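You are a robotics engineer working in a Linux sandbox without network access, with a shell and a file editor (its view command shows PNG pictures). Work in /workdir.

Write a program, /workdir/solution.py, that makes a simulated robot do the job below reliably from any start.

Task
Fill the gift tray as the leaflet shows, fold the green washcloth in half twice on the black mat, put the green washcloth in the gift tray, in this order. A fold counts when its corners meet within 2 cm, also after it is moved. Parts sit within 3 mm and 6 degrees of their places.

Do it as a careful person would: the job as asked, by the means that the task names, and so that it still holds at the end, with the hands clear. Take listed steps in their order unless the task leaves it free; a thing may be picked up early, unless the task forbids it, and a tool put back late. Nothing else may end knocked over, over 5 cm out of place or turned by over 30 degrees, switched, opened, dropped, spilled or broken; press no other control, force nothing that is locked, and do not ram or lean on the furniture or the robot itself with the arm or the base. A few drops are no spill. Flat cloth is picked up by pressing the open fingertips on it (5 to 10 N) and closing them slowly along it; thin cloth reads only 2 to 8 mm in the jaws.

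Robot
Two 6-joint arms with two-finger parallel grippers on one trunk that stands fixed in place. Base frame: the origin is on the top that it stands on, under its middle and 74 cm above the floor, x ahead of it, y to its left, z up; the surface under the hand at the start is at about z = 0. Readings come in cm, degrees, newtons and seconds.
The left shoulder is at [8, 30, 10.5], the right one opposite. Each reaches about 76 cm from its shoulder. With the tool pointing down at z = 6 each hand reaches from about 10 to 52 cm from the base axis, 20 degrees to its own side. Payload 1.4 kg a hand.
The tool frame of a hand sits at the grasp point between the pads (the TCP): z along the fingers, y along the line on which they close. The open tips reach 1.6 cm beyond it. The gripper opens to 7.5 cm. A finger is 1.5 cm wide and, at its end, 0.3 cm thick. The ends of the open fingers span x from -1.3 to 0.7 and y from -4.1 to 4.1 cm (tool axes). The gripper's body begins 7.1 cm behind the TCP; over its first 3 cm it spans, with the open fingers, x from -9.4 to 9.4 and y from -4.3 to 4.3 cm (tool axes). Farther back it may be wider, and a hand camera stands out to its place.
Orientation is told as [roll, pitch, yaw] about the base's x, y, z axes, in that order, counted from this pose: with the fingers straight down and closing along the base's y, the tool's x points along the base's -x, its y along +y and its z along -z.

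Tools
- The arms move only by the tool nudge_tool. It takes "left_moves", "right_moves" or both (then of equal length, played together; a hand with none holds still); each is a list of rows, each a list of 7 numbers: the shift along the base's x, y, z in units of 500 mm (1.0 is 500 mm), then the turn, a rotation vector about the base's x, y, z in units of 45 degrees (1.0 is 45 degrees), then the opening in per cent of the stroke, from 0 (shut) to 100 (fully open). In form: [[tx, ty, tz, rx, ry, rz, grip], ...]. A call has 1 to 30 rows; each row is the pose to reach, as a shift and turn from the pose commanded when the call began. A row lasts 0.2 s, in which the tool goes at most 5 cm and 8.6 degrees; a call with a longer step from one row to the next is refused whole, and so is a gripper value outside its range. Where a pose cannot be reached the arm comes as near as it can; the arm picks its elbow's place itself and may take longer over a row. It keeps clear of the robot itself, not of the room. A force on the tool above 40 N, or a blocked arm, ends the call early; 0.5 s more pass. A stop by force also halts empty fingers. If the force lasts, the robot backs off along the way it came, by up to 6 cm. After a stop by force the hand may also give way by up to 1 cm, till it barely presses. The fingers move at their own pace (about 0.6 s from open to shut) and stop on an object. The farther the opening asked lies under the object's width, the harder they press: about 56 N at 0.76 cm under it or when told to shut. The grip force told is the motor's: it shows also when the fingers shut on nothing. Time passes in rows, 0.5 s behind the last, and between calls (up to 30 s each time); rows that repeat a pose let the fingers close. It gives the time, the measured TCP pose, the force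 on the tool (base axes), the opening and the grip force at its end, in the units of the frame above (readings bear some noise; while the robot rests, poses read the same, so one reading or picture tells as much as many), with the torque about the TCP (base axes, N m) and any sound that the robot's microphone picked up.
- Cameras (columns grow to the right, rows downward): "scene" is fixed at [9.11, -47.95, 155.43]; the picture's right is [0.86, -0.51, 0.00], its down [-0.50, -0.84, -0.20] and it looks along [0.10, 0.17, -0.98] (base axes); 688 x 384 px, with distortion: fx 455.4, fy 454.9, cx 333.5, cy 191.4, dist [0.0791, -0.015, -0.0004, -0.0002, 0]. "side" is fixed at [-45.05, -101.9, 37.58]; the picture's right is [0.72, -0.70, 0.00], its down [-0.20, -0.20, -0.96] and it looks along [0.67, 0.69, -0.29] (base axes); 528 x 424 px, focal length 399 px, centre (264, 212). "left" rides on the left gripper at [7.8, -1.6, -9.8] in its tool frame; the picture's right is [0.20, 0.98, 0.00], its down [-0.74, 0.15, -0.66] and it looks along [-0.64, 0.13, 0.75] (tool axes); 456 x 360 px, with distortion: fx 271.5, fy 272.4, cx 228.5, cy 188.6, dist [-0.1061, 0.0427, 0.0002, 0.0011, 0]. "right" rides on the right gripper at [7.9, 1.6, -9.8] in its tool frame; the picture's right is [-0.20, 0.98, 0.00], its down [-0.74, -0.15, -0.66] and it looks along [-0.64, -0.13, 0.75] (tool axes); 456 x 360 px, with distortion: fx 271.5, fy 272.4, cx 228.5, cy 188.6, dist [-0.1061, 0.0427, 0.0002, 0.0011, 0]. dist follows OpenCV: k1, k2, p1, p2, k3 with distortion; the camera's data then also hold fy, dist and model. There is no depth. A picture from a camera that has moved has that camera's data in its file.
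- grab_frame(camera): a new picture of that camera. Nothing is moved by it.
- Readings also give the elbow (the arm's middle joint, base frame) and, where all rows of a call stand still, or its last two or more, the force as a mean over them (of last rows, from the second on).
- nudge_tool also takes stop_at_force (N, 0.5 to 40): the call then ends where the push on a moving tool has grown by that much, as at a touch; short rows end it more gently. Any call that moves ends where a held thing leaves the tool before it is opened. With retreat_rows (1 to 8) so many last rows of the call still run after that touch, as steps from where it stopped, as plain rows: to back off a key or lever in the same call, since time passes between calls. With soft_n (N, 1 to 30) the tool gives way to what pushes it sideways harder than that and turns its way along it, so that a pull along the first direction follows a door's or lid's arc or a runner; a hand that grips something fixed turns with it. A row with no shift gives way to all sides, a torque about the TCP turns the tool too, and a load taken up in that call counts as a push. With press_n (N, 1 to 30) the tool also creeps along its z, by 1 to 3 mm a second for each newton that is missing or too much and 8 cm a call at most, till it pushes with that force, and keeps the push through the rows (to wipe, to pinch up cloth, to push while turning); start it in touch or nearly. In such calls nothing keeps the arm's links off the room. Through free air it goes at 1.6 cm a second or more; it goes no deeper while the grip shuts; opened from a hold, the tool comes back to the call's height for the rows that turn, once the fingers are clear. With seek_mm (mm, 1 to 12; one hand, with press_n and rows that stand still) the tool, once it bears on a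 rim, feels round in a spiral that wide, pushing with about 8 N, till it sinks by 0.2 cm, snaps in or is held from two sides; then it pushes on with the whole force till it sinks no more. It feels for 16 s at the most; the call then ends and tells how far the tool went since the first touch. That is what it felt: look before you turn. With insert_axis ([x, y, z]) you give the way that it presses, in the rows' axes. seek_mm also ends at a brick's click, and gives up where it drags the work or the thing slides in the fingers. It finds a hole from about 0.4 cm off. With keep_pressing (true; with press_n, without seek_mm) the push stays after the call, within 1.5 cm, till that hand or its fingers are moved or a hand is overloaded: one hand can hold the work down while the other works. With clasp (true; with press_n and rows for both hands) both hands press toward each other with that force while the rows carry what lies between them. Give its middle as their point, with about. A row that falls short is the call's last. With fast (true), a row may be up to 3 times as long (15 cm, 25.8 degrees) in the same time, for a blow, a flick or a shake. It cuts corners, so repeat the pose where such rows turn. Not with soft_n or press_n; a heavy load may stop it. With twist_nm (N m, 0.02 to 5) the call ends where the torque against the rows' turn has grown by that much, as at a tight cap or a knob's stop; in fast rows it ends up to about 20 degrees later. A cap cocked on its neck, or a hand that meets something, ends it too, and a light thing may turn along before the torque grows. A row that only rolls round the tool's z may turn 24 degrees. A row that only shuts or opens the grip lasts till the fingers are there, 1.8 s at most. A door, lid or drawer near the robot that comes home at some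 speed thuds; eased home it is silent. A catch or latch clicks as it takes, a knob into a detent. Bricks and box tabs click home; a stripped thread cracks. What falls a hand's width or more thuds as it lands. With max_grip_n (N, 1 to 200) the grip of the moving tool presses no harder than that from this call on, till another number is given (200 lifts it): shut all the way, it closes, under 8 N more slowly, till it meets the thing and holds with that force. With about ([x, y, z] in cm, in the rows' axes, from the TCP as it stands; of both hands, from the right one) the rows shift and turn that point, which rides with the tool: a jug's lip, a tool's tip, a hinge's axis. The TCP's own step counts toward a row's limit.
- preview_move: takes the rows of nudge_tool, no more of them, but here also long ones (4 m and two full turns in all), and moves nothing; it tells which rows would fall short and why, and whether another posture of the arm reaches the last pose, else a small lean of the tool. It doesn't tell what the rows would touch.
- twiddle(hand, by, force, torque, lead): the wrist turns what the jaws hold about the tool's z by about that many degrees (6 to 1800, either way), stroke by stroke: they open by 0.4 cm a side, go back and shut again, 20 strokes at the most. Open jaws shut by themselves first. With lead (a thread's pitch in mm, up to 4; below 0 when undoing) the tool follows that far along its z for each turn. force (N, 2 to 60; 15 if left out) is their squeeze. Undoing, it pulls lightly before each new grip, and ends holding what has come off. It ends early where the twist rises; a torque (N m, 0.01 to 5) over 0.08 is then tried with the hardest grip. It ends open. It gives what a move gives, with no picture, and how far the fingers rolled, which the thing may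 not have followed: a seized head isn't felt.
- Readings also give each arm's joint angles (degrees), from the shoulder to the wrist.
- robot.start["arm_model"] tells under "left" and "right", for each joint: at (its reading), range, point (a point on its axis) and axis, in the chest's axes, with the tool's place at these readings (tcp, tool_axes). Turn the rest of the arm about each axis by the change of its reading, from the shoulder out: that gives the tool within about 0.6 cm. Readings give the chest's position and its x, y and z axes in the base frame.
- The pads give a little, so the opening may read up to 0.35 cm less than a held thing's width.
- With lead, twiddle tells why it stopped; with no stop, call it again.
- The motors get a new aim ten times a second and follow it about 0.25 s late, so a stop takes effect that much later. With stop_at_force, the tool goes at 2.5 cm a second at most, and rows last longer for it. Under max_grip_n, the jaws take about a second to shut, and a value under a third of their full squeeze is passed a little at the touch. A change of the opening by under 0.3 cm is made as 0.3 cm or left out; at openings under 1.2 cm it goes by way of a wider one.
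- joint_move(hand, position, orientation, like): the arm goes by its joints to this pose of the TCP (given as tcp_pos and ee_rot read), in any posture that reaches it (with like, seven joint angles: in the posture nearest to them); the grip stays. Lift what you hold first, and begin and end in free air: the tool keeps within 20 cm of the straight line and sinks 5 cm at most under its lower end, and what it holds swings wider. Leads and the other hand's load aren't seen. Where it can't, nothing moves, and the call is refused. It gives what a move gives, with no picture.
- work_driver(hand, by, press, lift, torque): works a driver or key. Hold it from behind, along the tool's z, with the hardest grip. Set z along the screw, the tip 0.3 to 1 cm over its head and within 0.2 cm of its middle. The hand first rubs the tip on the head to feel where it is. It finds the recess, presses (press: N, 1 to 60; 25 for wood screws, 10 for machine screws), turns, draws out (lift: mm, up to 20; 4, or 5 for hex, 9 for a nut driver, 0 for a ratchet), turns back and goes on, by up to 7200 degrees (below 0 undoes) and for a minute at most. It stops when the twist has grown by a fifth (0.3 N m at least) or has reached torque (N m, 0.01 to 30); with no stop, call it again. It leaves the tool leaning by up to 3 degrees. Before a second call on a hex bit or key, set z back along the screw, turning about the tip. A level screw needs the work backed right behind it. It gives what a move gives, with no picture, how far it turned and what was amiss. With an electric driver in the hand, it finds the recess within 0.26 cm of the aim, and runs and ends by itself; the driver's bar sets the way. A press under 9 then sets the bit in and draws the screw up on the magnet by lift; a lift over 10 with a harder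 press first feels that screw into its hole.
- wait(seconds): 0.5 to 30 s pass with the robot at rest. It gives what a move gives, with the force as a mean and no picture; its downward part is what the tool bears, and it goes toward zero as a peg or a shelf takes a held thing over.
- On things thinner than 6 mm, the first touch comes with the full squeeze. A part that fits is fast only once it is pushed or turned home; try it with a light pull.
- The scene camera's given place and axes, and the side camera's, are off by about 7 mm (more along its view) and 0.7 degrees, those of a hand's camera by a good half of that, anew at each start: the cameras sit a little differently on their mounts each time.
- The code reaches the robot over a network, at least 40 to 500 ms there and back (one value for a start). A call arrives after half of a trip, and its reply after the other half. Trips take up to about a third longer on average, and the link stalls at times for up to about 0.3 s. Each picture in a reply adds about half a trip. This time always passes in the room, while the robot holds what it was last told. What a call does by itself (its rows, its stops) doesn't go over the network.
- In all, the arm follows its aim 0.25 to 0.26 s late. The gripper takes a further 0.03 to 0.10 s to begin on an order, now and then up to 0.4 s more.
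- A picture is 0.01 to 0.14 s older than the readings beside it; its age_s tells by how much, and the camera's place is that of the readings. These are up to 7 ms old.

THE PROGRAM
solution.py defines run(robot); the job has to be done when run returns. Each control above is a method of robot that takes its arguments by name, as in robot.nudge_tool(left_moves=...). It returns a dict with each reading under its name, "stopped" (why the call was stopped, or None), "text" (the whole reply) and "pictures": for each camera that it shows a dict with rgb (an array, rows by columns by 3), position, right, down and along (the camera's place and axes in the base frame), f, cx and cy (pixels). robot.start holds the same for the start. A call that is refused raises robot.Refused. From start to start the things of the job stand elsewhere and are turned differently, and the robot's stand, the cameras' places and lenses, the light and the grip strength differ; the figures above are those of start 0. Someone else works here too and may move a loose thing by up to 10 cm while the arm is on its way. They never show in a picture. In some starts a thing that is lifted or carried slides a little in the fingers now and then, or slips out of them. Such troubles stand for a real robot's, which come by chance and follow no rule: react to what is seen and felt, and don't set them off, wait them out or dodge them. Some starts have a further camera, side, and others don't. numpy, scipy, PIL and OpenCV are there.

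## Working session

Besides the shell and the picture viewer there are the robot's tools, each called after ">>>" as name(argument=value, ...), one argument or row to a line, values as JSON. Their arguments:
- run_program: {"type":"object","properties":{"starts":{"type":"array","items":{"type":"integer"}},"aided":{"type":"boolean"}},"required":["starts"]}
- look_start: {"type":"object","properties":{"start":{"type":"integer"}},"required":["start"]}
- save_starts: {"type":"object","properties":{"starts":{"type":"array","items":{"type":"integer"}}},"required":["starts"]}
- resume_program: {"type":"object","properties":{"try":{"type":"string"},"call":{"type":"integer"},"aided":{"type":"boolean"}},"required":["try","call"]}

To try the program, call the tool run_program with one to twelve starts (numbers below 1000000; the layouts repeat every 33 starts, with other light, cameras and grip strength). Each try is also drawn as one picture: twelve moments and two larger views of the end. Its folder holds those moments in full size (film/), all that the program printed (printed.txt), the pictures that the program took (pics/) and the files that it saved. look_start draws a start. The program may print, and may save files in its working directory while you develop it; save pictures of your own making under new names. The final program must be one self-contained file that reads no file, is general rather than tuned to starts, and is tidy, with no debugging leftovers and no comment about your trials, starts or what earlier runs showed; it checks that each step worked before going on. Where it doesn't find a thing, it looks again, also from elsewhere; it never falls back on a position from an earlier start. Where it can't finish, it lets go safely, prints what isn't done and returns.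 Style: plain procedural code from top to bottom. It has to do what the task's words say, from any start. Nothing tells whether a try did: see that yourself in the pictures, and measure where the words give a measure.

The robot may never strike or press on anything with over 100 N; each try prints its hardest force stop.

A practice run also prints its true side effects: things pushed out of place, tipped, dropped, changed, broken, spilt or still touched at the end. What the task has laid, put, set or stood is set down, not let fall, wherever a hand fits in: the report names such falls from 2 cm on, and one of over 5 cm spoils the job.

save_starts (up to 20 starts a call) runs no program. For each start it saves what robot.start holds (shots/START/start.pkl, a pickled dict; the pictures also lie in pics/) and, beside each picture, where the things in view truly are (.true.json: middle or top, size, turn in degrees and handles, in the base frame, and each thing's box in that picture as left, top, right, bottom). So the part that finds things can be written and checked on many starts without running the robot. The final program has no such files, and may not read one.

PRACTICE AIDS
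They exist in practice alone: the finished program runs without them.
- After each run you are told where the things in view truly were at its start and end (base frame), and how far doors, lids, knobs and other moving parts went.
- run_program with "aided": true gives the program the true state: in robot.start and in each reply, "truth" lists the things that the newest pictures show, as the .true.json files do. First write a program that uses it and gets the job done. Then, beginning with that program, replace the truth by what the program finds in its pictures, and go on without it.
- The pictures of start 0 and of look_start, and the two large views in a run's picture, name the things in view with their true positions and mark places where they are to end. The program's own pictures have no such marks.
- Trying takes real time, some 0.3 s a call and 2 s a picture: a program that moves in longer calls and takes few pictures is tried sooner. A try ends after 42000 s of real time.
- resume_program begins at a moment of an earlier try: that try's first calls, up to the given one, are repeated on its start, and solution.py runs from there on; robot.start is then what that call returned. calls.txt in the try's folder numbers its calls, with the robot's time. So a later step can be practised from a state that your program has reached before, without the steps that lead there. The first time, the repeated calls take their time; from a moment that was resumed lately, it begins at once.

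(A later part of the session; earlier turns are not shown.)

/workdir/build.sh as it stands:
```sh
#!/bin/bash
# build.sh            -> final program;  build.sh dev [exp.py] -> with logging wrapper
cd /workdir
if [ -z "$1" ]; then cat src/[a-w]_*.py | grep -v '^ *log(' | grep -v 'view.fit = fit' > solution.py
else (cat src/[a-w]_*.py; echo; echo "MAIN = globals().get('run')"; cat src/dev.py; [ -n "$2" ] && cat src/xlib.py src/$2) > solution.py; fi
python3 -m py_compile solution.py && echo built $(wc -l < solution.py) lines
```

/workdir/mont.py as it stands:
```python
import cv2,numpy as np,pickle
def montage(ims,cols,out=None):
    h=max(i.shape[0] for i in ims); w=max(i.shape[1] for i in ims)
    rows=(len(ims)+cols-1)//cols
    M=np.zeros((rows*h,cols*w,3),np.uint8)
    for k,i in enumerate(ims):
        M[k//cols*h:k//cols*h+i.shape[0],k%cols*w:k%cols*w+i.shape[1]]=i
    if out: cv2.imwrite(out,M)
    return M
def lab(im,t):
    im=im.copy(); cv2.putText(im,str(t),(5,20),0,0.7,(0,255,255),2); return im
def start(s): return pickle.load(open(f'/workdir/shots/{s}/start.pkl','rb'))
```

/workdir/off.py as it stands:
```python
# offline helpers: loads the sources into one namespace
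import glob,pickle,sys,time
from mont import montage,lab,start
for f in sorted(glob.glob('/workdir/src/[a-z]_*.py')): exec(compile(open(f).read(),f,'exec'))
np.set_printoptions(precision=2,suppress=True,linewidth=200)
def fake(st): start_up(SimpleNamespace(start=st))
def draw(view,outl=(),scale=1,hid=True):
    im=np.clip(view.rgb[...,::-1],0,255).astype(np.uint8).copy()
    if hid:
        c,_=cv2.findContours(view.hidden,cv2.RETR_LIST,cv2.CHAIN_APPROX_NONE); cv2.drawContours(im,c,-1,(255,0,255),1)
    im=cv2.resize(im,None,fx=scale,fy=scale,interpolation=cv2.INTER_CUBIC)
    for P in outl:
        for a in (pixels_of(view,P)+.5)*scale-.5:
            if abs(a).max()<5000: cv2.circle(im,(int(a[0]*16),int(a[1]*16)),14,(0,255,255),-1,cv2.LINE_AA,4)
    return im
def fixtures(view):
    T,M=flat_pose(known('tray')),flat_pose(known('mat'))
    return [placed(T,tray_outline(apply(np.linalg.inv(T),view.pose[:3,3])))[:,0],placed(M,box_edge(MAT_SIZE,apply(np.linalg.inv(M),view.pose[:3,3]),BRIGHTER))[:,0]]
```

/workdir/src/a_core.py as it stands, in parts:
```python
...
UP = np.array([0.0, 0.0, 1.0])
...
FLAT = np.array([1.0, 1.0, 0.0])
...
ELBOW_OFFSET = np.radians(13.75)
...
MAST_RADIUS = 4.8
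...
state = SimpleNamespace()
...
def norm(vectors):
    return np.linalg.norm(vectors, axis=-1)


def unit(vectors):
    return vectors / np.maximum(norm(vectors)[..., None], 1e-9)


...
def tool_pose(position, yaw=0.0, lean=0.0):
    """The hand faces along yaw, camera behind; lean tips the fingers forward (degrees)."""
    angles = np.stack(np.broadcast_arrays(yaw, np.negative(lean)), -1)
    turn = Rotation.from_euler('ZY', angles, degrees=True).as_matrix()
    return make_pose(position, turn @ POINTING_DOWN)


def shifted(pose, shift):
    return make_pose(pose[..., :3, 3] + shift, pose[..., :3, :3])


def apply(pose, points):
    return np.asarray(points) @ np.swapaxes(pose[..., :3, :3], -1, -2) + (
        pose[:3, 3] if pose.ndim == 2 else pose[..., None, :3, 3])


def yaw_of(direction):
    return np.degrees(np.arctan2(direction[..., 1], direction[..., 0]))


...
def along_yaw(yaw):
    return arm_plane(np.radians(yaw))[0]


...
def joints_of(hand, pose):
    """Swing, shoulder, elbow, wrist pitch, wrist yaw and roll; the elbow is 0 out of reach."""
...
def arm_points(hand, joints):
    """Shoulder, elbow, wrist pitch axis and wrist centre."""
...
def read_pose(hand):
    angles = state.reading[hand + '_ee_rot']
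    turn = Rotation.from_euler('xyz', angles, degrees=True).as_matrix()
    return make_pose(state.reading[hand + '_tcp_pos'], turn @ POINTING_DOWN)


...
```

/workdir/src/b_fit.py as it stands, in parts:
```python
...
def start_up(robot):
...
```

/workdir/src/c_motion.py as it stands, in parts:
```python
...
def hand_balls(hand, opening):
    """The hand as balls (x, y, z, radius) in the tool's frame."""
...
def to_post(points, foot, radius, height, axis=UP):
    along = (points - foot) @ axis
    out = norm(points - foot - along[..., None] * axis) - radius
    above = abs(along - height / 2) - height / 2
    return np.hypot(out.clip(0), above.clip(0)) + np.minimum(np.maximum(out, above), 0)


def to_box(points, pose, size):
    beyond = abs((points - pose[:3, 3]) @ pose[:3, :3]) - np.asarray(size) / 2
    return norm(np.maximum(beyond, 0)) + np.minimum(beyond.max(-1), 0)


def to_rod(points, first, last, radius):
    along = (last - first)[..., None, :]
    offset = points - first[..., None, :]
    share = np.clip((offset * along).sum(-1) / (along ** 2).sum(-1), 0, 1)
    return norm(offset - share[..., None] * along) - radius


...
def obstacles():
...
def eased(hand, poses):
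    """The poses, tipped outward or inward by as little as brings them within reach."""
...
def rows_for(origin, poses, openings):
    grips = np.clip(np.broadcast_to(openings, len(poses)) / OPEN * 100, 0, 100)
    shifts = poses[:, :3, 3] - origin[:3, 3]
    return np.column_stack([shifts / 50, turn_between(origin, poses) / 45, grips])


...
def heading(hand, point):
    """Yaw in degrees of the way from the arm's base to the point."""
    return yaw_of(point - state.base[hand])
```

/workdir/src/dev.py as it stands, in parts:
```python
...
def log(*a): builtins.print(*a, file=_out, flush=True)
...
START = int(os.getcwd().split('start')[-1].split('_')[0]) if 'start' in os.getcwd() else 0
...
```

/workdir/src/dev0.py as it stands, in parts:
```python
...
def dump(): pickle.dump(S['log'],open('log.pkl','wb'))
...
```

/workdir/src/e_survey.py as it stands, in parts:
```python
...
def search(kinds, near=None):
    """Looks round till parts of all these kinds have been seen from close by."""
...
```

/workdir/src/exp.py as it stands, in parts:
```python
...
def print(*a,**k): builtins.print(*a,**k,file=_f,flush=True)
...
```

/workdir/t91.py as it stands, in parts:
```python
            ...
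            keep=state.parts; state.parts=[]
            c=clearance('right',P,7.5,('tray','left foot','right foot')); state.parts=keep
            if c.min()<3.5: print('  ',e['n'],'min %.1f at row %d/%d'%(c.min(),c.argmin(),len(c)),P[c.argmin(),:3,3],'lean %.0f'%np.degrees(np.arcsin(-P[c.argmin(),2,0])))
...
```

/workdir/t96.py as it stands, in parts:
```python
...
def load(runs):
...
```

```bash
cd /workdir && cat runs/048_start445/out.txt | cut -c1-1500; cat runs/048_start445/calls.txt
```

```text
[10.3, -42.1, 5.2] [-1.2, -4.2, -100.5] {'stopped': None, 'text': "right hand would fall short: row 3 (row 3: the arm would meet the robot's body; short by 2.1 cm and 0.0 degrees; no clear posture reaches the last pose from here)", 'right hand would fall short': "row 3 (row 3: the arm would meet the robot's body; short by 2.1 cm and 0.0 degrees; no clear posture reaches the last pose from here)", 'truth': [{'name': 'votive glass', 'centre': [9.9, -68.8, 1.8], 'size': [5.0, 5.0, 3.6], 'yaw': -145.0, 'tilt': 0, 'foot_top_z': [0.0, 3.6]}, {'name': 'pink votive candle', 'centre': [39.4, -61.2, 3.4], 'size': [4.2, 4.2, 6.7], 'yaw': 155.0, 'tilt': 0, 'foot_top_z': [0.0, 6.7]}, {'name': 'votive glass', 'centre': [59.3, -62.5, 1.8], 'size': [5.0, 5.0, 3.6], 'yaw': 94.0, 'tilt': 0, 'foot_top_z': [0.0, 3.6]}, {'name': 'cream votive candle', 'centre': [31.2, -67.2, 3.4], 'size': [4.2, 4.2, 6.7], 'yaw': 0.0, 'tilt': 0, 'foot_top_z': [0.0, 6.7]}, {'name': 'votive glass', 'centre': [35.0, -52.3, 1.8], 'size': [5.0, 5.0, 3.6], 'yaw': 35.0, 'tilt': 0, 'foot_top_z': [0.0, 3.6]}, {'name': 'purple votive candle', 'centre': [31.7, -60.4, 3.4], 'size': [4.2, 4.2, 6.7], 'yaw': 140.0, 'tilt': 0, 'foot_top_z': [0.0, 6.7]}, {'name': 'votive glass', 'centre': [60.5, -54.0, 1.8], 'size': [5.0, 5.0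, 3.6], 'yaw': 159.0, 'tilt': 0, 'foot_top_z': [0.0, 3.6]}, {'name': 'blue votive candle', 'centre': [9.9, -42.6, 3.4], 'size': [4.2, 4.2, 6.7], 'yaw': 119.0, 'tilt': 0, 'foot_top_z': [0.0, 6.7]}, {'name': 'gr
[10.3, -42.1, 7.2] [-1.2, -4.2, -100.5] {'stopped': None, 'text': 'every row is in reach', 'every row is in reach': '', 'truth': [{'name': 'votive glass', 'centre': [9.9, -68.8, 1.8], 'size': [5.0, 5.0, 3.6], 'yaw': -145.0, 'tilt': 0, 'foot_top_z': [0.0, 3.6]}, {'name': 'pink votive candle', 'centre': [39.4, -61.2, 3.4], 'size': [4.2, 4.2, 6.7], 'yaw': 155.0, 'tilt': 0, 'foot_top_z': [0.0, 6.7]}, {'name': 'votive glass', 'centre': [59.3, -62.5, 1.8], 'size': [5.0, 5.0, 3.6], 'yaw': 94.0, 'tilt': 0, 'foot_top_z': [0.0, 3.6]}, {'name': 'cream votive candle', 'centre': [31.2, -67.2, 3.4], 'size': [4.2, 4.2, 6.7], 'yaw': 0.0, 'tilt': 0, 'foot_top_z': [0.0, 6.7]}, {'name': 'votive glass', 'centre': [35.0, -52.3, 1.8], 'size': [5.0, 5.0, 3.6], 'yaw': 35.0, 'tilt': 0, 'foot_top_z': [0.0, 3.6]}, {'name': 'purple votive candle', 'centre': [31.7, -60.4, 3.4], 'size': [4.2, 4.2, 6.7], 'yaw': 140.0, 'tilt': 0, 'foot_top_z': [0.0, 6.7]}, {'name': 'votive glass', 'centre': [60.5, -54.0, 1.8], 'size': [5.0, 5.0, 3.6], 'yaw': 159.0, 'tilt': 0, 'foot_top_z': [0.0, 3.6]}, {'name': 'blue votive candle', 'centre': [9.9, -42.6, 3.4], 'size': [4.2, 4.2, 6.7], 'yaw': 119.0, 'tilt': 0, 'foot_top_z': [0.0, 6.7]}, {'name': 'green washcloth', 'centre': [29.9, 1.4, 0.6], 'corners': [[14.9, 15.6, 0.6], [15.6, -12.5, 0.6], [44.0, -12.3, 0.6], [43.3, 15.8, 0.6]], 'top_z': 0.7, 'own_corners': [[14.9, 15.6, 0.6], [15.6, -12.5, 0.6], [44.0, -12.3, 0.6], [43.3, 15.8, 0.6]], 'lies_open': 1.0}, {'name': 'black m
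[26.18, -30.83, 5.71] [-0.7, -42.1, -13.2] {'stopped': None, 'text': "right hand would fall short: row 3 (row 3: the arm would meet the robot's body; short by 2.3 cm and 0.0 degrees; another posture of the arm reaches the last pose)", 'right hand would fall short': "row 3 (row 3: the arm would meet the robot's body; short by 2.3 cm and 0.0 degrees; another posture of the arm reaches the last pose)", 'truth': [{'name': 'votive glass', 'centre': [9.9, -68.8, 1.8], 'size': [5.0, 5.0, 3.6], 'yaw': -145.0, 'tilt': 0, 'foot_top_z': [0.0, 3.6]}, {'name': 'pink votive candle', 'centre': [39.4, -61.2, 3.4], 'size': [4.2, 4.2, 6.7], 'yaw': 155.0, 'tilt': 0, 'foot_top_z': [0.0, 6.7]}, {'name': 'votive glass', 'centre': [59.3, -62.5, 1.8], 'size': [5.0, 5.0, 3.6], 'yaw': 94.0, 'tilt': 0, 'foot_top_z': [0.0, 3.6]}, {'name': 'cream votive candle', 'centre': [31.2, -67.2, 3.4], 'size': [4.2, 4.2, 6.7], 'yaw': 0.0, 'tilt': 0, 'foot_top_z': [0.0, 6.7]}, {'name': 'votive glass', 'centre': [35.0, -52.3, 1.8], 'size': [5.0, 5.0, 3.6], 'yaw': 35.0, 'tilt': 0, 'foot_top_z': [0.0, 3.6]}, {'name': 'purple votive candle', 'centre': [31.7, -60.4, 3.4], 'size': [4.2, 4.2, 6.7], 'yaw': 140.0, 'tilt': 0, 'foot_top_z': [0.0, 6.7]}, {'name': 'votive glass', 'centre': [60.5, -54.0, 1.8], 'size': [5.0, 5.0, 3.6], 'yaw': 159.0, 'tilt': 0, 'foot_top_z': [0.0, 3.6]}, {'name': 'blue votive candle', 'centre': [9.9, -42.6, 3.4], 'size': [4.2, 4.2, 6.7], 'yaw': 119.0, 'tilt': 0, 'foot_top_z': [0.0, 6.7]}, {'name': 
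[26.18, -30.83, 8.71] [-0.7, -42.1, -13.2] {'stopped': None, 'text': 'every row is in reach', 'every row is in reach': '', 'truth': [{'name': 'votive glass', 'centre': [9.9, -68.8, 1.8], 'size': [5.0, 5.0, 3.6], 'yaw': -145.0, 'tilt': 0, 'foot_top_z': [0.0, 3.6]}, {'name': 'pink votive candle', 'centre': [39.4, -61.2, 3.4], 'size': [4.2, 4.2, 6.7], 'yaw': 155.0, 'tilt': 0, 'foot_top_z': [0.0, 6.7]}, {'name': 'votive glass', 'centre': [59.3, -62.5, 1.8], 'size': [5.0, 5.0, 3.6], 'yaw': 94.0, 'tilt': 0, 'foot_top_z': [0.0, 3.6]}, {'name': 'cream votive candle', 'centre': [31.2, -67.2, 3.4], 'size': [4.2, 4.2, 6.7], 'yaw': 0.0, 'tilt': 0, 'foot_top_z': [0.0, 6.7]}, {'name': 'votive glass', 'centre': [35.0, -52.3, 1.8], 'size': [5.0, 5.0, 3.6], 'yaw': 35.0, 'tilt': 0, 'foot_top_z': [0.0, 3.6]}, {'name': 'purple votive candle', 'centre': [31.7, -60.4, 3.4], 'size': [4.2, 4.2, 6.7], 'yaw': 140.0, 'tilt': 0, 'foot_top_z': [0.0, 6.7]}, {'name': 'votive glass', 'centre': [60.5, -54.0, 1.8], 'size': [5.0, 5.0, 3.6], 'yaw': 159.0, 'tilt': 0, 'foot_top_z': [0.0, 3.6]}, {'name': 'blue votive candle', 'centre': [9.9, -42.6, 3.4], 'size': [4.2, 4.2, 6.7], 'yaw': 119.0, 'tilt': 0, 'foot_top_z': [0.0, 6.7]}, {'name': 'green washcloth', 'centre': [29.9, 1.4, 0.6], 'corners': [[14.9, 15.6, 0.6], [15.6, -12.5, 0.6], [44.0, -12.3, 0.6], [43.3, 15.8, 0.6]], 'top_z': 0.7, 'own_corners': [[14.9, 15.6, 0.6], [15.6, -12.5, 0.6], [44.0, -12.3, 0.6], [43.3, 15.8, 0.6]], 'lies_open': 1.0}, {'name': 'blac
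[13.6, -49.6, 8.3] [-0.7, -43.1, -57.5] {'stopped': None, 'text': "right hand would fall short: row 3 (row 3: the arm would meet the robot's body; short by 3.4 cm and 0.0 degrees; no clear posture reaches the last pose from here; it does with the tool turned by [13.0, 8.0, 0.0] degrees about the base axes)", 'right hand would fall short': "row 3 (row 3: the arm would meet the robot's body; short by 3.4 cm and 0.0 degrees; no clear posture reaches the last pose from here; it does with the tool turned by [13.0, 8.0, 0.0] degrees about the base axes)", 'truth': [{'name': 'votive glass', 'centre': [9.9, -68.8, 1.8], 'size': [5.0, 5.0, 3.6], 'yaw': -145.0, 'tilt': 0, 'foot_top_z': [0.0, 3.6]}, {'name': 'pink votive candle', 'centre': [39.4, -61.2, 3.4], 'size': [4.2, 4.2, 6.7], 'yaw': 155.0, 'tilt': 0, 'foot_top_z': [0.0, 6.7]}, {'name': 'votive glass', 'centre': [59.3, -62.5, 1.8], 'size': [5.0, 5.0, 3.6], 'yaw': 94.0, 'tilt': 0, 'foot_top_z': [0.0, 3.6]}, {'name': 'cream votive candle', 'centre': [31.2, -67.2, 3.4], 'size': [4.2, 4.2, 6.7], 'yaw': 0.0, 'tilt': 0, 'foot_top_z': [0.0, 6.7]}, {'name': 'votive glass', 'centre': [35.0, -52.3, 1.8], 'size': [5.0, 5.0, 3.6], 'yaw': 35.0, 'tilt': 0, 'foot_top_z': [0.0, 3.6]}, {'name': 'purple votive candle', 'centre': [31.7, -60.4, 3.4], 'size': [4.2, 4.2, 6.7], 'yaw': 140.0, 'tilt': 0, 'foot_top_z': [0.0, 6.7]}, {'name': 'votive glass', 'centre': [60.5, -54.0, 1.8], 'size': [5.0, 5.0, 3.6], 'yaw': 159.0, 'tilt': 0, 'foot_top_z': [0.0, 
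1 0.2 s preview_move
2 0.5 s preview_move
3 0.7 s preview_move
4 1.0 s preview_move
5 1.3 s preview_move
```

```bash
cd /workdir; cat > src/x15.py <<'E'
# map the controller's own-body limit with previews
def MAIN(robot):
    start_up(robot); rng = np.random.default_rng(START); out = []
    hand = 'right'
    for k in range(700):
        head, yaw, lean, z = rng.uniform(-125, 60), rng.uniform(-105, 105), rng.uniform(-35, 55), rng.uniform(1, 20) if k % 2 else rng.uniform(1, 8)
        radii = rng.uniform(29, 30) - 0.85 * np.arange(29)
        poses = tool_pose(state.base[hand] * FLAT + radii[:, None] * along_yaw(np.array(head)) + z * UP, head + yaw, lean)
        J = joints_of(hand, poses)
        ok = ((J > np.radians([-146, -86, 4, -86, -86, -116])) & (J < np.radians([170, 116, 173, 86, 86, 116]))).all(-1)
        if ok.sum() < 5: continue
        first = ok.argmax(); n = np.argmin(np.r_[ok[first:], False])
        poses = poses[first:first + n]
        lead = eased(hand, [tool_pose(state.base[hand] * FLAT + 33 * along_yaw(np.array(head)) + 12 * UP, head, 10)])
        try: r = robot.robot.preview_move(right_moves=np.round(rows_for(read_pose(hand), np.concatenate([lead, poses]), rng.choice([5.6, 6.5, 7.5])), 5).tolist())
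        except robot.Refused as e: log('refused', e); continue
        out.append((poses, r['text']))
    pickle.dump(out, open('previews.pkl', 'wb'))
E
./build.sh dev x15.py
```

```text
built 2222 lines
```

>>> run_program(
  starts=[445,446],
  aided=true,
)

```text
start 445: the program ran to its end; ended at 169 s after 608 calls; force stops 0; side effects: none; picture: runs/049_start445/film.png
truly, at the start (base frame, cm): votive glass middle [9.9, -68.8, 1.8], turned -145.0 degrees; pink votive candle middle [39.4, -61.2, 3.4], turned 155.0 degrees; votive glass middle [59.3, -62.5, 1.8], turned 94.0 degrees; cream votive candle middle [31.2, -67.2, 3.4], turned 0.0 degrees; votive glass middle [35.0, -52.3, 1.8], turned 35.0 degrees; purple votive candle middle [31.7, -60.4, 3.4], turned 140.0 degrees; votive glass middle [60.5, -54.0, 1.8], turned 159.0 degrees; blue votive candle middle [9.9, -42.6, 3.4], turned 119.0 degrees; green washcloth middle [29.9, 1.4, 0.6], its own corners [[14.9, 15.6, 0.6], [15.6, -12.5, 0.6], [44.0, -12.3, 0.6], [43.3, 15.8, 0.6]], 100% lying open; black mat top [29.8, 1.5, 0.3], turned -90.0 degrees; gift tray top [28.8, -28.4, 0.6], turned -90.0 degrees; probe thermometer middle [9.4, -80.0, 0.9], turned 0.0 degrees; jar lid middle [12.2, -88.8, 8.4], turned -150.0 degrees; candle jar middle [12.2, -88.8, 4.5], turned -150.0 degrees; copper tray middle [9.5, -89.5, 0.7], turned -88.0 degrees; plastic beaker middle [4.9, -90.0, 3.5], turned -58.0 degrees
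truly, at the end (base frame, cm): votive glass middle [9.9, -68.8, 1.8], turned -145.0 degrees; pink votive candle middle [39.4, -61.2, 3.4], turned 155.0 degrees; votive glass middle [59.3, -62.5, 1.8], turned 94.0 degrees; cream votive candle middle [31.2, -67.2, 3.4], turned 0.0 degrees; votive glass middle [35.0, -52.3, 1.8], turned 35.0 degrees; purple votive candle middle [31.7, -60.4, 3.4], turned 140.0 degrees; votive glass middle [60.5, -54.0, 1.8], turned 159.0 degrees; blue votive candle middle [9.9, -42.6, 3.4], turned 119.0 degrees; green washcloth middle [29.9, 1.4, 0.6], its own corners [[14.9, 15.6, 0.6], [15.6, -12.5, 0.6], [44.0, -12.3, 0.6], [43.3, 15.8, 0.6]], 100% lying open; black mat top [29.8, 1.5, 0.3], turned -90.0 degrees; gift tray top [28.8, -28.4, 0.6], turned -90.0 degrees; probe thermometer middle [9.4, -80.0, 0.9], turned 0.0 degrees; jar lid middle [12.2, -88.8, 8.4], turned -150.0 degrees; candle jar middle [12.2, -88.8, 4.5], turned -150.0 degrees; copper tray middle [9.5, -89.5, 0.7], turned -88.0 degrees; plastic beaker middle [4.9, -90.0, 3.5], turned -58.0 degrees

start 446: the program ran to its end; ended at 109 s after 617 calls; force stops 0; side effects: none; picture: runs/049_start446/film.png
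truly, at the start (base frame, cm): votive glass middle [8.9, -50.4, 1.8], turned 89.0 degrees; pink votive candle middle [45.3, -65.8, 3.4], turned -150.0 degrees; votive glass middle [24.3, -59.0, 1.8], turned 54.0 degrees; cream votive candle middle [2.9, -67.0, 3.4], turned -32.0 degrees; votive glass middle [35.5, -61.1, 1.8], turned 42.0 degrees; purple votive candle middle [34.1, -52.9, 3.4], turned -52.0 degrees; votive glass middle [50.6, -56.5, 1.8], turned 45.0 degrees; blue votive candle middle [22.1, -68.5, 3.4], turned -178.0 degrees; green washcloth middle [29.9, 1.4, 0.6], its own corners [[14.9, 15.6, 0.6], [15.6, -12.5, 0.6], [44.0, -12.3, 0.6], [43.3, 15.8, 0.6]], 100% lying open; black mat top [29.8, 1.5, 0.3], turned -90.0 degrees; gift tray top [28.8, -28.4, 0.6], turned -90.0 degrees; probe thermometer middle [9.4, -80.0, 0.9], turned 0.0 degrees; jar lid middle [12.2, -88.8, 8.4], turned -150.0 degrees; candle jar middle [12.2, -88.8, 4.5], turned -150.0 degrees; copper tray middle [9.5, -89.5, 0.7], turned -88.0 degrees; plastic beaker middle [4.9, -90.0, 3.5], turned -58.0 degrees
truly, at the end (base frame, cm): votive glass middle [8.9, -50.4, 1.8], turned 89.0 degrees; pink votive candle middle [45.3, -65.8, 3.4], turned -150.0 degrees; votive glass middle [24.3, -59.0, 1.8], turned 54.0 degrees; cream votive candle middle [2.9, -67.0, 3.4], turned -32.0 degrees; votive glass middle [35.5, -61.1, 1.8], turned 42.0 degrees; purple votive candle middle [34.1, -52.9, 3.4], turned -52.0 degrees; votive glass middle [50.6, -56.5, 1.8], turned 45.0 degrees; blue votive candle middle [22.1, -68.5, 3.4], turned -178.0 degrees; green washcloth middle [29.9, 1.4, 0.6], its own corners [[14.9, 15.6, 0.6], [15.6, -12.5, 0.6], [44.0, -12.3, 0.6], [43.3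, 15.8, 0.6]], 100% lying open; black mat top [29.8, 1.5, 0.3], turned -90.0 degrees; gift tray top [28.8, -28.4, 0.6], turned -90.0 degrees; probe thermometer middle [9.4, -80.0, 0.9], turned 0.0 degrees; jar lid middle [12.2, -88.8, 8.4], turned -150.0 degrees; candle jar middle [12.2, -88.8, 4.5], turned -150.0 degrees; copper tray middle [9.5, -89.5, 0.7], turned -88.0 degrees; plastic beaker middle [4.9, -90.0, 3.5], turned -58.0 degrees
```

```bash
cd /workdir && head -c 600 runs/049_start445/out.txt; python3 - <<'E'
import pickle,re,collections
D=sum([pickle.load(open(f'runs/049_start{s}/previews.pkl','rb')) for s in (445,446)],[])
print(len(D))
for p,t in D[:6]: print(len(p),t[:330])
c=collections.Counter(re.sub(r'[-\d.]+','#',(re.search(r'\(row \d+: ([^;]*);',t) or [0,t])[1]) for p,t in D); print(c)
E
```

```text
1225
14 every row is in reach
29 right hand would fall short: row 21, 22, 23, 24, 25, 26, 27, 28, 29, 30 (row 21: the arm would meet the robot's body; short by 0.3 cm and 0.0 degrees; no clear posture reaches the last pose from here)
29 right hand would fall short: row 22, 23, 24, 25, 26, 27, 28, 29, 30 (row 22: the arm would meet the robot's body; short by 0.8 cm and 0.0 degrees; no clear posture reaches the last pose from here)
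21 right hand would fall short: row 22 (row 22: the arm would meet the robot's body; short by 0.5 cm and 0.0 degrees; no clear posture reaches the last pose from here; it does with the tool turned by [25.0, 1.0, 16.0] degrees about the base axes)
21 right hand would fall short: row 20, 21, 22 (row 20: the arm would meet the robot's body; short by 0.9 cm and 0.0 degrees; no clear posture reaches the last pose from here)
11 every row is in reach
Counter({"the arm would meet the robot's body": 951, 'every row is in reach': 240, 'joint # at its end (# is at the shoulder)': 32, 'joint #, # at its end (# is at the shoulder)': 2})
```

```bash
cd /workdir && cat > t108.py <<'E'
from off import *
import re
fake(start(0))
D=sum([pickle.load(open(f'runs/049_start{s}/previews.pkl','rb')) for s in (445,446)],[])
B=[];F=[]
for p,t in D:
    m=re.search(r'\(row (\d+): ([^;]*); short by ([\d.]+) cm',t)
    if not m: F+=list(p); continue
    k=int(m[1])-2
    if k<=0: continue
    F+=list(p[:k])
    if 'body' in m[2]:
        out=unit((p[0,:3,3]-state.base['right'])*FLAT); B.append(shifted(p[k],out*min(float(m[3]),0.85)))
B=np.array(B);F=np.array(F); print(len(B),len(F))
pickle.dump((B,F),open('body.pkl','wb'))
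def itself(poses):
    hand='right'; joints = joints_of(hand, poses); shoulder, elbow, wrist, centre = arm_points(hand, joints)
    balls = hand_balls(hand, 6.5); own = apply(poses, balls[:, :3])
    a=to_rod(own, shoulder, elbow, 4.0)-balls[:,3]; b=to_post(own, state.base[hand] * FLAT, 5.0, 13)-balls[:,3]
    c=to_post(own,np.zeros(3),MAST_RADIUS,150)-balls[:,3]; d=to_box(own,*obstacles()['right foot'])-balls[:,3]
    return a.min(-1),b.min(-1),c.min(-1),d.min(-1),balls[np.minimum(a,b).argmin(-1)]
a,b,c,d,bl=itself(B)
print('rod',np.percentile(a,[0,5,25,50,75,95,100]));print('post',np.percentile(b,[0,5,25,50,75,95,100]));print('min',np.percentile(np.minimum(a,b),[0,5,25,50,75,95,100]))
import matplotlib; matplotlib.use('Agg'); import matplotlib.pyplot as plt
head=heading('right',B[:,:3,3]); yaw=(yaw_of(-B[:,:3,0])-head+180)%360-180; lean=np.degrees(np.arcsin(-B[:,2,0])); r=norm((B[:,:3,3]-state.base['right'])[:,:2]); z=B[:,2,3]
fig,ax=plt.subplots(2,3,figsize=(16,9))
for A,(x,y,cc,n) in zip(ax.ravel(),[(yaw,lean,np.minimum(a,b),'yaw/lean: my clearance'),(yaw,z,np.minimum(a,b),'yaw/z'),(head,z,np.minimum(a,b),'head/z'),(yaw,lean,r,'yaw/lean: r'),(lean,z,np.minimum(a,b),'lean/z'),(a,b,z,'rod/post: z')]):
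    plt.colorbar(A.scatter(x,y,c=cc,s=14,cmap='turbo'),ax=A); A.set_title(n)
plt.tight_layout(); plt.savefig('v/body.png',dpi=80)
E
python3 t108.py
```

```text
951 22042
rod [-1.31 -0.49  0.64  1.27  1.94  4.8   7.42]
post [-0.97  0.28  1.33  2.02  2.87  5.52  6.73]
min [-1.31 -0.53  0.58  1.25  1.87  4.75  6.71]Traceback (most recent call last):
  File "/workdir/t108.py", line 24, in <module>
    import matplotlib; matplotlib.use('Agg'); import matplotlib.pyplot as plt
    ^^^^^^^^^^^^^^^^^
ModuleNotFoundError: No module named 'matplotlib'
```

```bash
cd /workdir && cat > t109.py <<'E'
from off import *
from scipy.optimize import least_squares
fake(start(0)); hand='right'
B,F=pickle.load(open('body.pkl','rb'))
def parts(poses):
    joints = joints_of(hand, poses); shoulder, elbow, wrist, centre = arm_points(hand, joints)
    pitch = joints[..., 1:4].sum(-1) + ELBOW_OFFSET
    return joints,shoulder,elbow,wrist,centre,pitch
def itself(poses):
    joints,shoulder,elbow,wrist,centre,pitch=parts(poses)
    balls = hand_balls(hand, 6.5); own = apply(poses, balls[:, :3])
    a=to_rod(own, shoulder, elbow, 4.0)-balls[:,3]; b=to_post(own, state.base[hand] * FLAT, 5.0, 13)-balls[:,3]
    return np.minimum(a,b),balls
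d,balls=itself(B); c=d.min(-1); which=d.argmin(-1)
head=heading('right',B[:,:3,3]); yaw=(yaw_of(-B[:,:3,0])-head+180)%360-180; lean=np.degrees(np.arcsin(-B[:,2,0])); r=norm((B[:,:3,3]-state.base['right'])[:,:2]); z=B[:,2,3]
for k in np.unique(which):
    s=which==k
    if s.sum()>3: print(balls[k],s.sum(),'clr',np.percentile(c[s],[0,10,50,90,100]),'|yaw|',np.percentile(abs(yaw[s]),[10,90]),'lean',np.percentile(lean[s],[10,90]),'z',np.percentile(z[s],[10,90]))
J=np.degrees(joints_of(hand,B)); s=np.argsort(-c)[:70:5]
for k in s: print('%.1f head %.0f yaw %.0f lean %.0f r %.1f z %.1f'%(c[k],head[k],yaw[k],lean[k],r[k],z[k]),J[k].round())
print(state.mount['right'][:3,3],state.base)
E
python3 t109.py
```

```text
[ 0.8  -3.55  1.6   0.  ] 21 clr [-0.64 -0.45  0.59  4.66  5.92] |yaw| [35.92 62.27] lean [-34.23 -21.69] z [ 1.62 10.34]
[0.8  3.75 0.4  0.  ] 6 clr [0.96 0.98 1.11 1.15 1.18] |yaw| [44.57 59.87] lean [-9.06  9.39] z [10.62 12.13]
[ 0.8  -3.75  0.4   0.  ] 6 clr [0.44 0.58 1.01 1.34 1.39] |yaw| [37.79 73.82] lean [-20.93  13.39] z [10.2  12.09]
[ 0.8  -3.95 -0.8   0.  ] 5 clr [0.59 0.59 0.67 1.23 1.34] |yaw| [33.78 63.55] lean [-17.46  10.85] z [ 8.84 11.23]
[ 0.8   4.25 -2.    0.  ] 4 clr [0.79 0.85 1.04 1.09 1.1 ] |yaw| [54.62 65.36] lean [-28.62  10.79] z [ 8.1  10.53]
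[ 0.8  -4.25 -2.    0.  ] 4 clr [0.31 0.44 0.91 1.09 1.11] |yaw| [32.17 63.3 ] lean [-26.21  18.72] z [ 7.92 10.65]
[ 0.8   4.75 -3.4   0.  ] 14 clr [0.04 0.89 1.05 1.35 1.38] |yaw| [50.16 77.1 ] lean [-24.08  13.47] z [6.83 9.44]
[ 0.8  -4.75 -3.4   0.  ] 14 clr [0.55 0.62 0.86 1.36 1.4 ] |yaw| [36.46 73.24] lean [-11.74  18.38] z [6.8  9.48]
[-3.57  5.35 -4.8   0.  ] 7 clr [1.13 1.33 1.86 3.59 3.73] |yaw| [101.41 104.63] lean [ 1.47 14.44] z [4.96 7.15]
[-2.11  5.35 -4.8   0.  ] 8 clr [1.15 1.21 1.38 3.93 3.96] |yaw| [ 94.24 102.05] lean [-24.65  23.24] z [6.35 9.24]
[-2.11 -5.35 -4.8   0.  ] 10 clr [1.26 1.36 1.76 4.09 4.14] |yaw| [ 93.37 101.14] lean [-22.83  13.17] z [5.38 8.15]
[-0.66  5.35 -4.8   0.  ] 19 clr [1.25 1.36 1.58 3.3  3.78] |yaw| [85.22 96.66] lean [-29.33  29.8 ] z [5.48 7.83]
[-0.66 -5.35 -4.8   0.  ] 7 clr [1.31 1.33 1.48 2.   2.47] |yaw| [87.88 96.55] lean [-32.89  17.7 ] z [5.79 8.01]
[ 0.8   5.35 -4.8   0.  ] 57 clr [0.86 1.11 1.54 3.42 4.62] |yaw| [56.52 83.25] lean [-26.71  25.25] z [5.02 7.6 ]
[ 0.8  -5.35 -4.8   0.  ] 49 clr [0.47 0.8  1.37 4.58 5.54] |yaw| [50.3  80.28] lean [-27.45  34.58] z [4.42 8.32]
[-3.57  5.45 -7.    0.  ] 6 clr [1.88 1.91 3.34 4.71 4.89] |yaw| [84.61 99.5 ] lean [11.36 33.02] z [1.18 3.04]
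[-2.11  5.45 -7.    0.  ] 7 clr [1.6  1.61 1.82 4.   4.44] |yaw| [93.65 99.48] lean [-7.26  8.98] z [2.98 4.81]
[-2.11 -5.45 -7.    0.  ] 8 clr [1.81 1.85 2.44 4.86 5.41] |yaw| [ 78.2  102.63] lean [-16.92  37.8 ] z [1.84 3.6 ]
[-0.66  5.45 -7.    0.  ] 9 clr [1.6  1.61 3.66 4.85 4.94] |yaw| [75.93 92.5 ] lean [-7.98 33.  ] z [2.57 5.03]
[-0.66 -5.45 -7.    0.  ] 7 clr [1.78 1.83 3.4  4.7  4.73] |yaw| [81.22 97.41] lean [-18.94  31.87] z [2.97 4.64]
[ 0.8   5.45 -7.    0.  ] 68 clr [0.77 1.18 1.61 4.42 5.74] |yaw| [50.23 79.83] lean [-15.51  43.33] z [1.64 6.11]
[ 0.8  -5.45 -7.    0.  ] 103 clr [-0.13  0.5   1.58  3.99  5.68] |yaw| [38.37 86.17] lean [-18.75  42.68] z [1.44 6.24]
[-1.  -4.  -7.6  1.3] 18 clr [0.67 0.71 1.18 3.84 5.31] |yaw| [31.3  74.65] lean [25.48 51.11] z [1.3  6.74]
[-1.   4.  -7.6  1.3] 6 clr [1.74 2.13 3.04 5.55 5.65] |yaw| [59.51 80.98] lean [11.05 45.3 ] z [1.22 1.71]
[ 7.81  1.58 -9.83  1.9 ] 462 clr [-1.31 -0.54  0.67  3.32  6.71] |yaw| [ 3.31 43.82] lean [-27.56  45.49] z [1.69 8.88]
6.7 head -60 yaw 36 lean 38 r 23.0 z 1.1 [-73. -21. 139.  22.  27. -42.]
6.5 head -90 yaw -7 lean 48 r 25.3 z 3.7 [-86. -34. 146.   7.  -8.   7.]
6.0 head -118 yaw -17 lean 45 r 23.6 z 5.0 [-110.  -36.  141.   20.  -18.   19.]
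5.7 head -68 yaw -56 lean -29 r 14.4 z 3.5 [-93.   8. 116.  68.  15.  28.]
5.6 head -38 yaw 47 lean 47 r 19.3 z 2.0 [-65. -29. 142.  36.  45. -67.]
5.5 head -82 yaw 17 lean 36 r 24.5 z 3.0 [-87. -24. 136.  21.  13. -18.]
5.4 head -69 yaw -53 lean -20 r 14.4 z 5.7 [-90.  -3. 116.  70.  10.  30.]
5.3 head -54 yaw 16 lean 47 r 24.5 z 3.8 [-63. -35. 145.  12.  18. -17.]
5.0 head -86 yaw -56 lean 26 r 17.2 z 2.1 [-76. -26. 135.  47. -23.  63.]
4.8 head -69 yaw -40 lean -29 r 13.5 z 2.1 [-88.  12. 116.  66.  10.  19.]
4.7 head -68 yaw -60 lean 3 r 15.8 z 2.2 [-77. -17. 129.  52.  -2.  50.]
4.7 head -55 yaw -49 lean -34 r 13.3 z 4.1 [-79.  12. 114.  72.  14.  21.]
4.6 head -89 yaw -71 lean -8 r 15.4 z 4.4 [-109.  -14.  124.   62.    6.   51.]
4.4 head -99 yaw 94 lean 9 r 15.9 z 4.2 [-92. -24. 128.  62.   9. -87.]
[ 7.81  1.58 -9.83] {'left': array([ 6.01, 30.  , 10.49]), 'right': array([  6.01, -30.  ,  10.49])}
```

```bash
cd /workdir && cat > t110.py <<'E'
from off import *
import re
fake(start(0)); hand='right'
def itself(poses):
    joints = joints_of(hand, poses); shoulder, elbow, wrist, centre = arm_points(hand, joints)
    balls = hand_balls(hand, 6.5); own = apply(poses, balls[:, :3])
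    a=to_rod(own, shoulder, elbow, 4.0)-balls[:,3]; b=to_post(own, state.base[hand] * FLAT, 5.0, 13)-balls[:,3]
    return np.minimum(a,b).min(-1)
for s in (445,446):
    D=pickle.load(open(f'runs/049_start{s}/previews.pkl','rb')); B=[]
    st=pickle.load(open(f'runs/049_start{s}/log.pkl','rb'))[0]['start']; print(st['arm_model']['right']['point'][0], st['chest position'])
    for p,t in D:
        m=re.search(r'\(row (\d+): ([^;]*); short by ([\d.]+) cm',t)
        if not m or 'body' not in m[2] or int(m[1])<=2: continue
        k=int(m[1])-2; out=unit((p[0,:3,3]-state.base['right'])*FLAT); B.append(shifted(p[k],out*min(float(m[3]),0.85)))
    B=np.array(B); c=itself(B); print(s,np.histogram(c,np.arange(-2,8))[0])
    head=heading('right',B[:,:3,3]); sw=np.degrees(joints_of(hand,B)[:,0])
    for lo in range(-140,80,20):
        q=(sw>=lo)&(sw<lo+20)
        if q.any(): print('  swing',lo,q.sum(),np.percentile(c[q],[0,25,50,75,100]))
E
python3 t110.py
```

```text
[6.0, -30.0, -4.09] [-0.0, -0.0, 10.49]
445 [  1  50 140 157  29  37  35  20   6]
  swing -140 12 [-0.89  0.13  0.88  3.6   5.33]
  swing -120 37 [-0.5   0.73  1.33  3.61  6.69]
  swing -100 48 [-0.97  1.32  3.45  4.7   6.65]
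  swing -80 66 [-0.68  1.    2.41  4.2   5.63]
  swing -60 63 [-0.79  0.4   1.    2.04  5.46]
  swing -40 49 [-0.87  0.41  0.95  1.4   4.18]
  swing -20 51 [-1.31  0.52  0.94  1.36  2.36]
  swing 0 60 [-0.9   0.6   1.19  1.47  2.65]
  swing 20 31 [-0.83  0.45  1.    1.31  3.99]
  swing 40 32 [-0.34  0.78  1.29  1.53  5.58]
  swing 60 16 [0.34 1.34 1.8  2.89 5.25]
[6.0, -30.0, -4.09] [-0.01, 0.0, 10.49]
446 [  4  61 131 184  32  33  18   8   5]
  swing -140 18 [-0.07  1.06  1.61  3.57  6.19]
  swing -120 33 [-0.07  0.55  1.56  2.41  6.02]
  swing -100 43 [-0.81  0.85  3.29  4.26  6.03]
  swing -80 47 [-0.37  0.68  1.63  2.55  6.71]
  swing -60 52 [-1.2   0.57  1.15  1.91  4.63]
  swing -40 57 [-1.14 -0.08  1.    1.36  2.58]
  swing -20 52 [-1.06  0.43  1.15  1.5   2.04]
  swing 0 45 [-0.83  0.52  1.12  1.6   2.94]
  swing 20 54 [-0.83  0.23  0.71  1.3   3.4 ]
  swing 40 49 [-0.72  0.68  1.25  1.62  6.54]
  swing 60 19 [0.31 0.63 1.41 1.94 3.31]
```

```bash
cd /workdir && cat > t111.py <<'E'
from off import *
from scipy.optimize import least_squares
fake(start(0)); hand='right'
B,F=pickle.load(open('body.pkl','rb'))
base=state.base[hand]*FLAT
def pre(poses):
    joints = joints_of(hand, poses); return poses,*arm_points(hand, joints)
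F=F[norm((F[:,:3,3]-base)[:,:2])<24][::4]
PB,PF=pre(B),pre(F)
def model(P,x,detail=False):
    poses,shoulder,elbow,wrist,centre=P
    balls=np.array([[x[0],x[1],x[2],x[3]],[x[4],x[5],x[6],x[7]],[x[4],-x[5],x[6],x[7]],[x[8],x[9],x[10],x[11]],[x[8],-x[9],x[10],x[11]],[-4.4,0,x[12],x[13]],[-4.4,0,x[14],x[15]]])
    own=apply(poses,balls[:,:3])
    ds=[to_rod(own,base+x[16]*UP,base+x[17]*UP,5.0),to_rod(own,base+[0,-x[18],x[19]],base+[0,x[18],x[19]],x[20]),to_rod(own,shoulder,elbow,x[21])]
    d=np.stack(ds,-1)-balls[:,3][:,None]
    return d if detail else d.reshape(len(d),-1).min(-1)
x0=np.array([7.8,1.6,-9.8,2.5, 0,4,-7,2.5, 0,3.5,0,1.5, -10,4,-16,4, 0,11, 7,3,5, 4.0])
best=None
rng=np.random.default_rng(0)
for t in range(6):
    f=least_squares(lambda x:np.r_[model(PB,x),np.minimum(model(PF,x),0),0.03*(x-x0)],x0+rng.normal(size=len(x0))*(t>0)*1.0,loss='soft_l1',f_scale=0.3,max_nfev=60)
    print(round(f.cost,1),f.x)
    if best is None or f.cost<best.cost: best=f
x=best.x; d=model(PB,x,True); r=d.reshape(len(d),-1).min(-1); print(np.percentile(r,[0,2,10,50,90,98,100]), (model(PF,x)<-0.5).mean())
w=d.reshape(len(d),-1).argmin(-1); print(np.bincount(w,minlength=21).reshape(7,3))
E
time python3 t111.py
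```

```text
44.6 [  8.12   1.81 -11.93   0.65  -0.38   5.05  -6.1    0.65   0.14   3.99  -0.34  -0.11  -6.3    5.15 -16.07   3.58  -0.    12.98   7.14   4.43   5.11   5.71]
44.6 [  8.14   1.81 -11.92   0.52  -0.38   5.05  -6.11   0.53   0.14   3.99  -0.34  -0.22  -6.29   5.04 -16.09   3.47   0.    11.     7.13   4.41   5.24   5.83]
44.7 [  8.13   1.82 -11.92   0.66  -0.22   5.35  -6.17   0.35   0.08   3.96  -0.56   0.03  -6.38   5.24 -16.22   3.62  -0.39   1.05   7.1    4.5    5.09   5.7 ]
44.6 [  8.14   1.81 -11.92   0.53  -0.38   5.05  -6.11   0.53   0.14   3.99  -0.34  -0.22  -6.29   5.03 -16.09   3.47  -0.    11.     7.15   4.44   5.21   5.83]
44.6 [  8.11   1.81 -11.93   0.55  -0.43   4.98  -6.11   0.61   0.13   3.96  -0.31  -0.21  -6.23   5.   -16.09   3.47  -0.    11.     7.2    4.42   5.19   5.82]
44.6 [  8.14   1.81 -11.92   0.53  -0.38   5.05  -6.11   0.53   0.14   3.99  -0.34  -0.22  -6.29   5.03 -16.09   3.47  -0.    11.     7.15   4.44   5.21   5.83]
[-1.57 -0.76 -0.43  0.03  0.45  0.7   1.09] 0.005376344086021506
[[  4  52 292]
 [  0  29 123]
 [  0  29 132]
 [  0  92  24]
 [  1  87  27]
 [  0  26  32]
 [  0   0   1]]
real	0m29.133s
user	0m40.719s
sys	0m0.069s
```

```bash
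cd /workdir && python3 - <<'E'
import pickle, numpy as np, collections, re, glob
np.set_printoptions(precision=1,suppress=True,linewidth=200)
M=pickle.load(open('moves.pkl','rb'))
full={m['run'] for m in M if 'seat' in m['who']}
print(len(full),'runs with seating')
for m in M:
    if m['stopped'] and m['run'] in full and ('seat' in m['who']): print(m['run'],m['n'],m['who'][:30],m['p'],m['stopped'][:70])
for f in sorted(glob.glob('runs/0*/out.txt')):
    L=open(f).read().split('\n')
    for i,l in enumerate(L):
        if l.startswith('took') and 'True' in l and 'held (' in L[i-1]:
            a=re.findall(r'array\(\[([^\]]*)\]',L[i-1]); foot=np.array(eval('['+a[0]+']')); ax=np.array(eval('['+a[1]+']'))/57.3
            h=-foot@ax; kind=l.split()[1]
            if h>(4.0 if kind=='glass' else 5.8): print(f.split('/')[1],kind,'%.1f'%h,re.search(r'\| r (\[[^\]]*\])',L[i-3])[1] if '| r' in L[i-3] else '')
E
```

```text
77 runs with seating
014_start13 36 see_held<take<seat [ 13.1 -12.9   8.1] stopped in row 5 (right hand): the held thing left the tool; the comma
015_start23 87 see_held<take<seat [ 51.  -59.1  10.5] stopped in row 5 (right hand): the held thing left the tool; the comma
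015_start23 159 see_held<take<seat [ 41.4 -64.   17.4] stopped in row 5 (right hand): the held thing left the tool; the comma
015_start23 172 see_held<take<seat [ 32.5 -55.   16.8] stopped in row 10 (right hand): the held thing left the tool; the comm
015_start25 120 see_held<take<seat [ 37.  -51.3  12.2] stopped in row 6 (right hand): the held thing left the tool; the comma
015_start26 56 see_held<take<seat [  7.8 -46.   10.7] stopped in row 5 (right hand): the held thing left the tool; the comma
015_start30 64 see_held<take<seat [ 37.5 -56.4  11.7] stopped in row 7 (right hand): the held thing left the tool; the comma
018_start23 65 see_held<take<seat [ 44.  -51.7  11.1] stopped in row 5 (right hand): the held thing left the tool; the comma
018_start26 137 see_held<take<seat [ 23.7 -45.9  12.4] stopped in row 11 (right hand): the held thing left the tool; the comm
018_start56 128 see_held<take<seat [ 38.3 -61.2  18.4] stopped in row 7 (right hand): the held thing left the tool; the comma
018_start60 68 see_held<take<seat [ 11.7 -58.8  11. ] stopped in row 7 (right hand): the held thing left the tool; the comma
018_start60 117 see_held<take<seat [ 22.7 -56.1  14.1] stopped in row 5 (right hand): the held thing left the tool; the comma
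019_start71 159 see_held<take<seat [ 25.6 -34.8  16.4] stopped in row 7 (right hand): the held thing left the tool; the comma
019_start72 159 see_held<take<seat [ 18.1 -51.   12.6] stopped in row 7 (right hand): the held thing left the tool; the comma
022_start156 72 see_held<take<seat [ 59.1 -28.   11.9] stopped in row 5 (right hand): the held thing left the tool; the comma
022_start189 56 see_held<take<seat [ 40.8 -30.1  10.3] stopped in row 5 (right hand): the held thing left the tool; the comma
022_start189 123 see_held<take<seat [ 49.1 -19.4  14.5] stopped in row 6 (right hand): the held thing left the tool; the comma
022_start85 92 see_held<take<seat [ 44.6 -40.3  10.4] stopped in row 5 (right hand): the held thing left the tool; the comma
036_start2047 100 see_held<take<seat [ 20.1 -41.7  10.3] stopped in row 11 (right hand): the held thing left the tool; the comm
036_start2047 163 see_held<take<seat [ 31.5 -53.8  15. ] stopped in row 4 (right hand): the held thing left the tool; the comma
036_start2073 47 see_held<take<seat [ 20.3 -56.3  12.9] stopped in row 11 (right hand): the held thing left the tool; the comm
036_start408 172 see_held<take<seat [ 11.4 -65.7  12.5] stopped in row 4 (right hand): the held thing left the tool; the comma
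036_start408 195 see_held<take<seat [ 35.4 -56.8  15.4] stopped in row 4 (right hand): the held thing left the tool; the comma
014_start16 blue 7.3 [10.22, -42.18, 7.37]
015_start30 cream 6.0 [48.58, -52.93, 6.6]
047_start445 blue 6.5 [10.28, -42.12, 6.6]
```

```bash
cd /workdir && cat t15.py; python3 -c "
import pickle; L=pickle.load(open('layouts.pkl','rb')); print(type(L), len(L)); print(L[0] if not isinstance(L,dict) else list(L.items())[0])" | cut -c1-600
```

```text
from off import *
L=pickle.load(open('layouts.pkl','rb'))
def setup(s):
    fake(start(s)); dy=30*(s%33 in(13,19,24)); state.estimate[SLOT['tray']]=[28.8,-32+dy,0]; state.estimate[SLOT['mat']]=[29.8,1.5+dy,0]
    state.leaflet=flat_pose([47.6,-25+dy,0])@small_pose([0,0,0,0,-LEAFLET_SLOPE,0])
    state.parts=[SimpleNamespace(kind=k,foot=np.array([x,y,0.]),axis=UP,loose=True,blur=0,fallen=False) for k,x,y in L[s]]
if __name__=='__main__':
  for s in range(33):
    setup(s); o=[]; t=time.time()
    try:
      for kinds in (['glass']*4,list(CANDLES)):
        for r,kind in enumerate(kinds):
          for _ in range(6):
            p=next_to_move(kind); g,c=best_grasp(p); room=room_at(g[None],p,('tray',)*in_tray(p.foot))[0]; forget(p); held=moved(p,np.linalg.inv(g)); lean=np.degrees(np.arccos(-held.axis[2]))
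            spot=RECESSES[r]*[1,1,0]+UP*SEAT_HEIGHT[kind]; rm=room_at(holding_poses(held,on_tray(spot),np.array([0,10,-10,20,-20])),held,('tray',))
            tag=f"{p.kind[:2]}{lean:.0f}"+(f"!{room:.1f}" if room<1.2 else '')
            if p.kind!=kind or lean>18 or rm.max()<.1:
                def _sd(held,spot,rim,yaw):
                    state.parts.append(SimpleNamespace(**{**vars(p),'foot':on_tray(spot)})); return room_at(holding_poses(held,on_tray(spot),np.array([yaw])),state.parts[-1],('tray',))[0]
                park.__globals__["set_down"]=_sd; o.append(tag+('B' if p.kind!=kind else 'P' if lean>18 else 'R')+str(park(held) or '')); continue
            o.append(tag+('' if rm[0]>.4 else '[%.1f/%.1f]'%(rm[0],rm.max()))); p.foot=on_tray(spot); p.loose=False; state.parts.append(p); break
    except GiveUp as e: o.append(str(e))
    print(s,*o,'%.0fs'%(time.time()-t))
<class 'dict'> 33
(0, [('glass', 7.7, -47.7), ('pink', 33.8, -69.8), ('glass', 26.7, -51.7), ('cream', 0.6, -60.6), ('glass', 47.1, -71.1), ('purple', 42.2, -52.3), ('glass', 55.6, -55.0), ('blue', 17.2, -70.5)])
```

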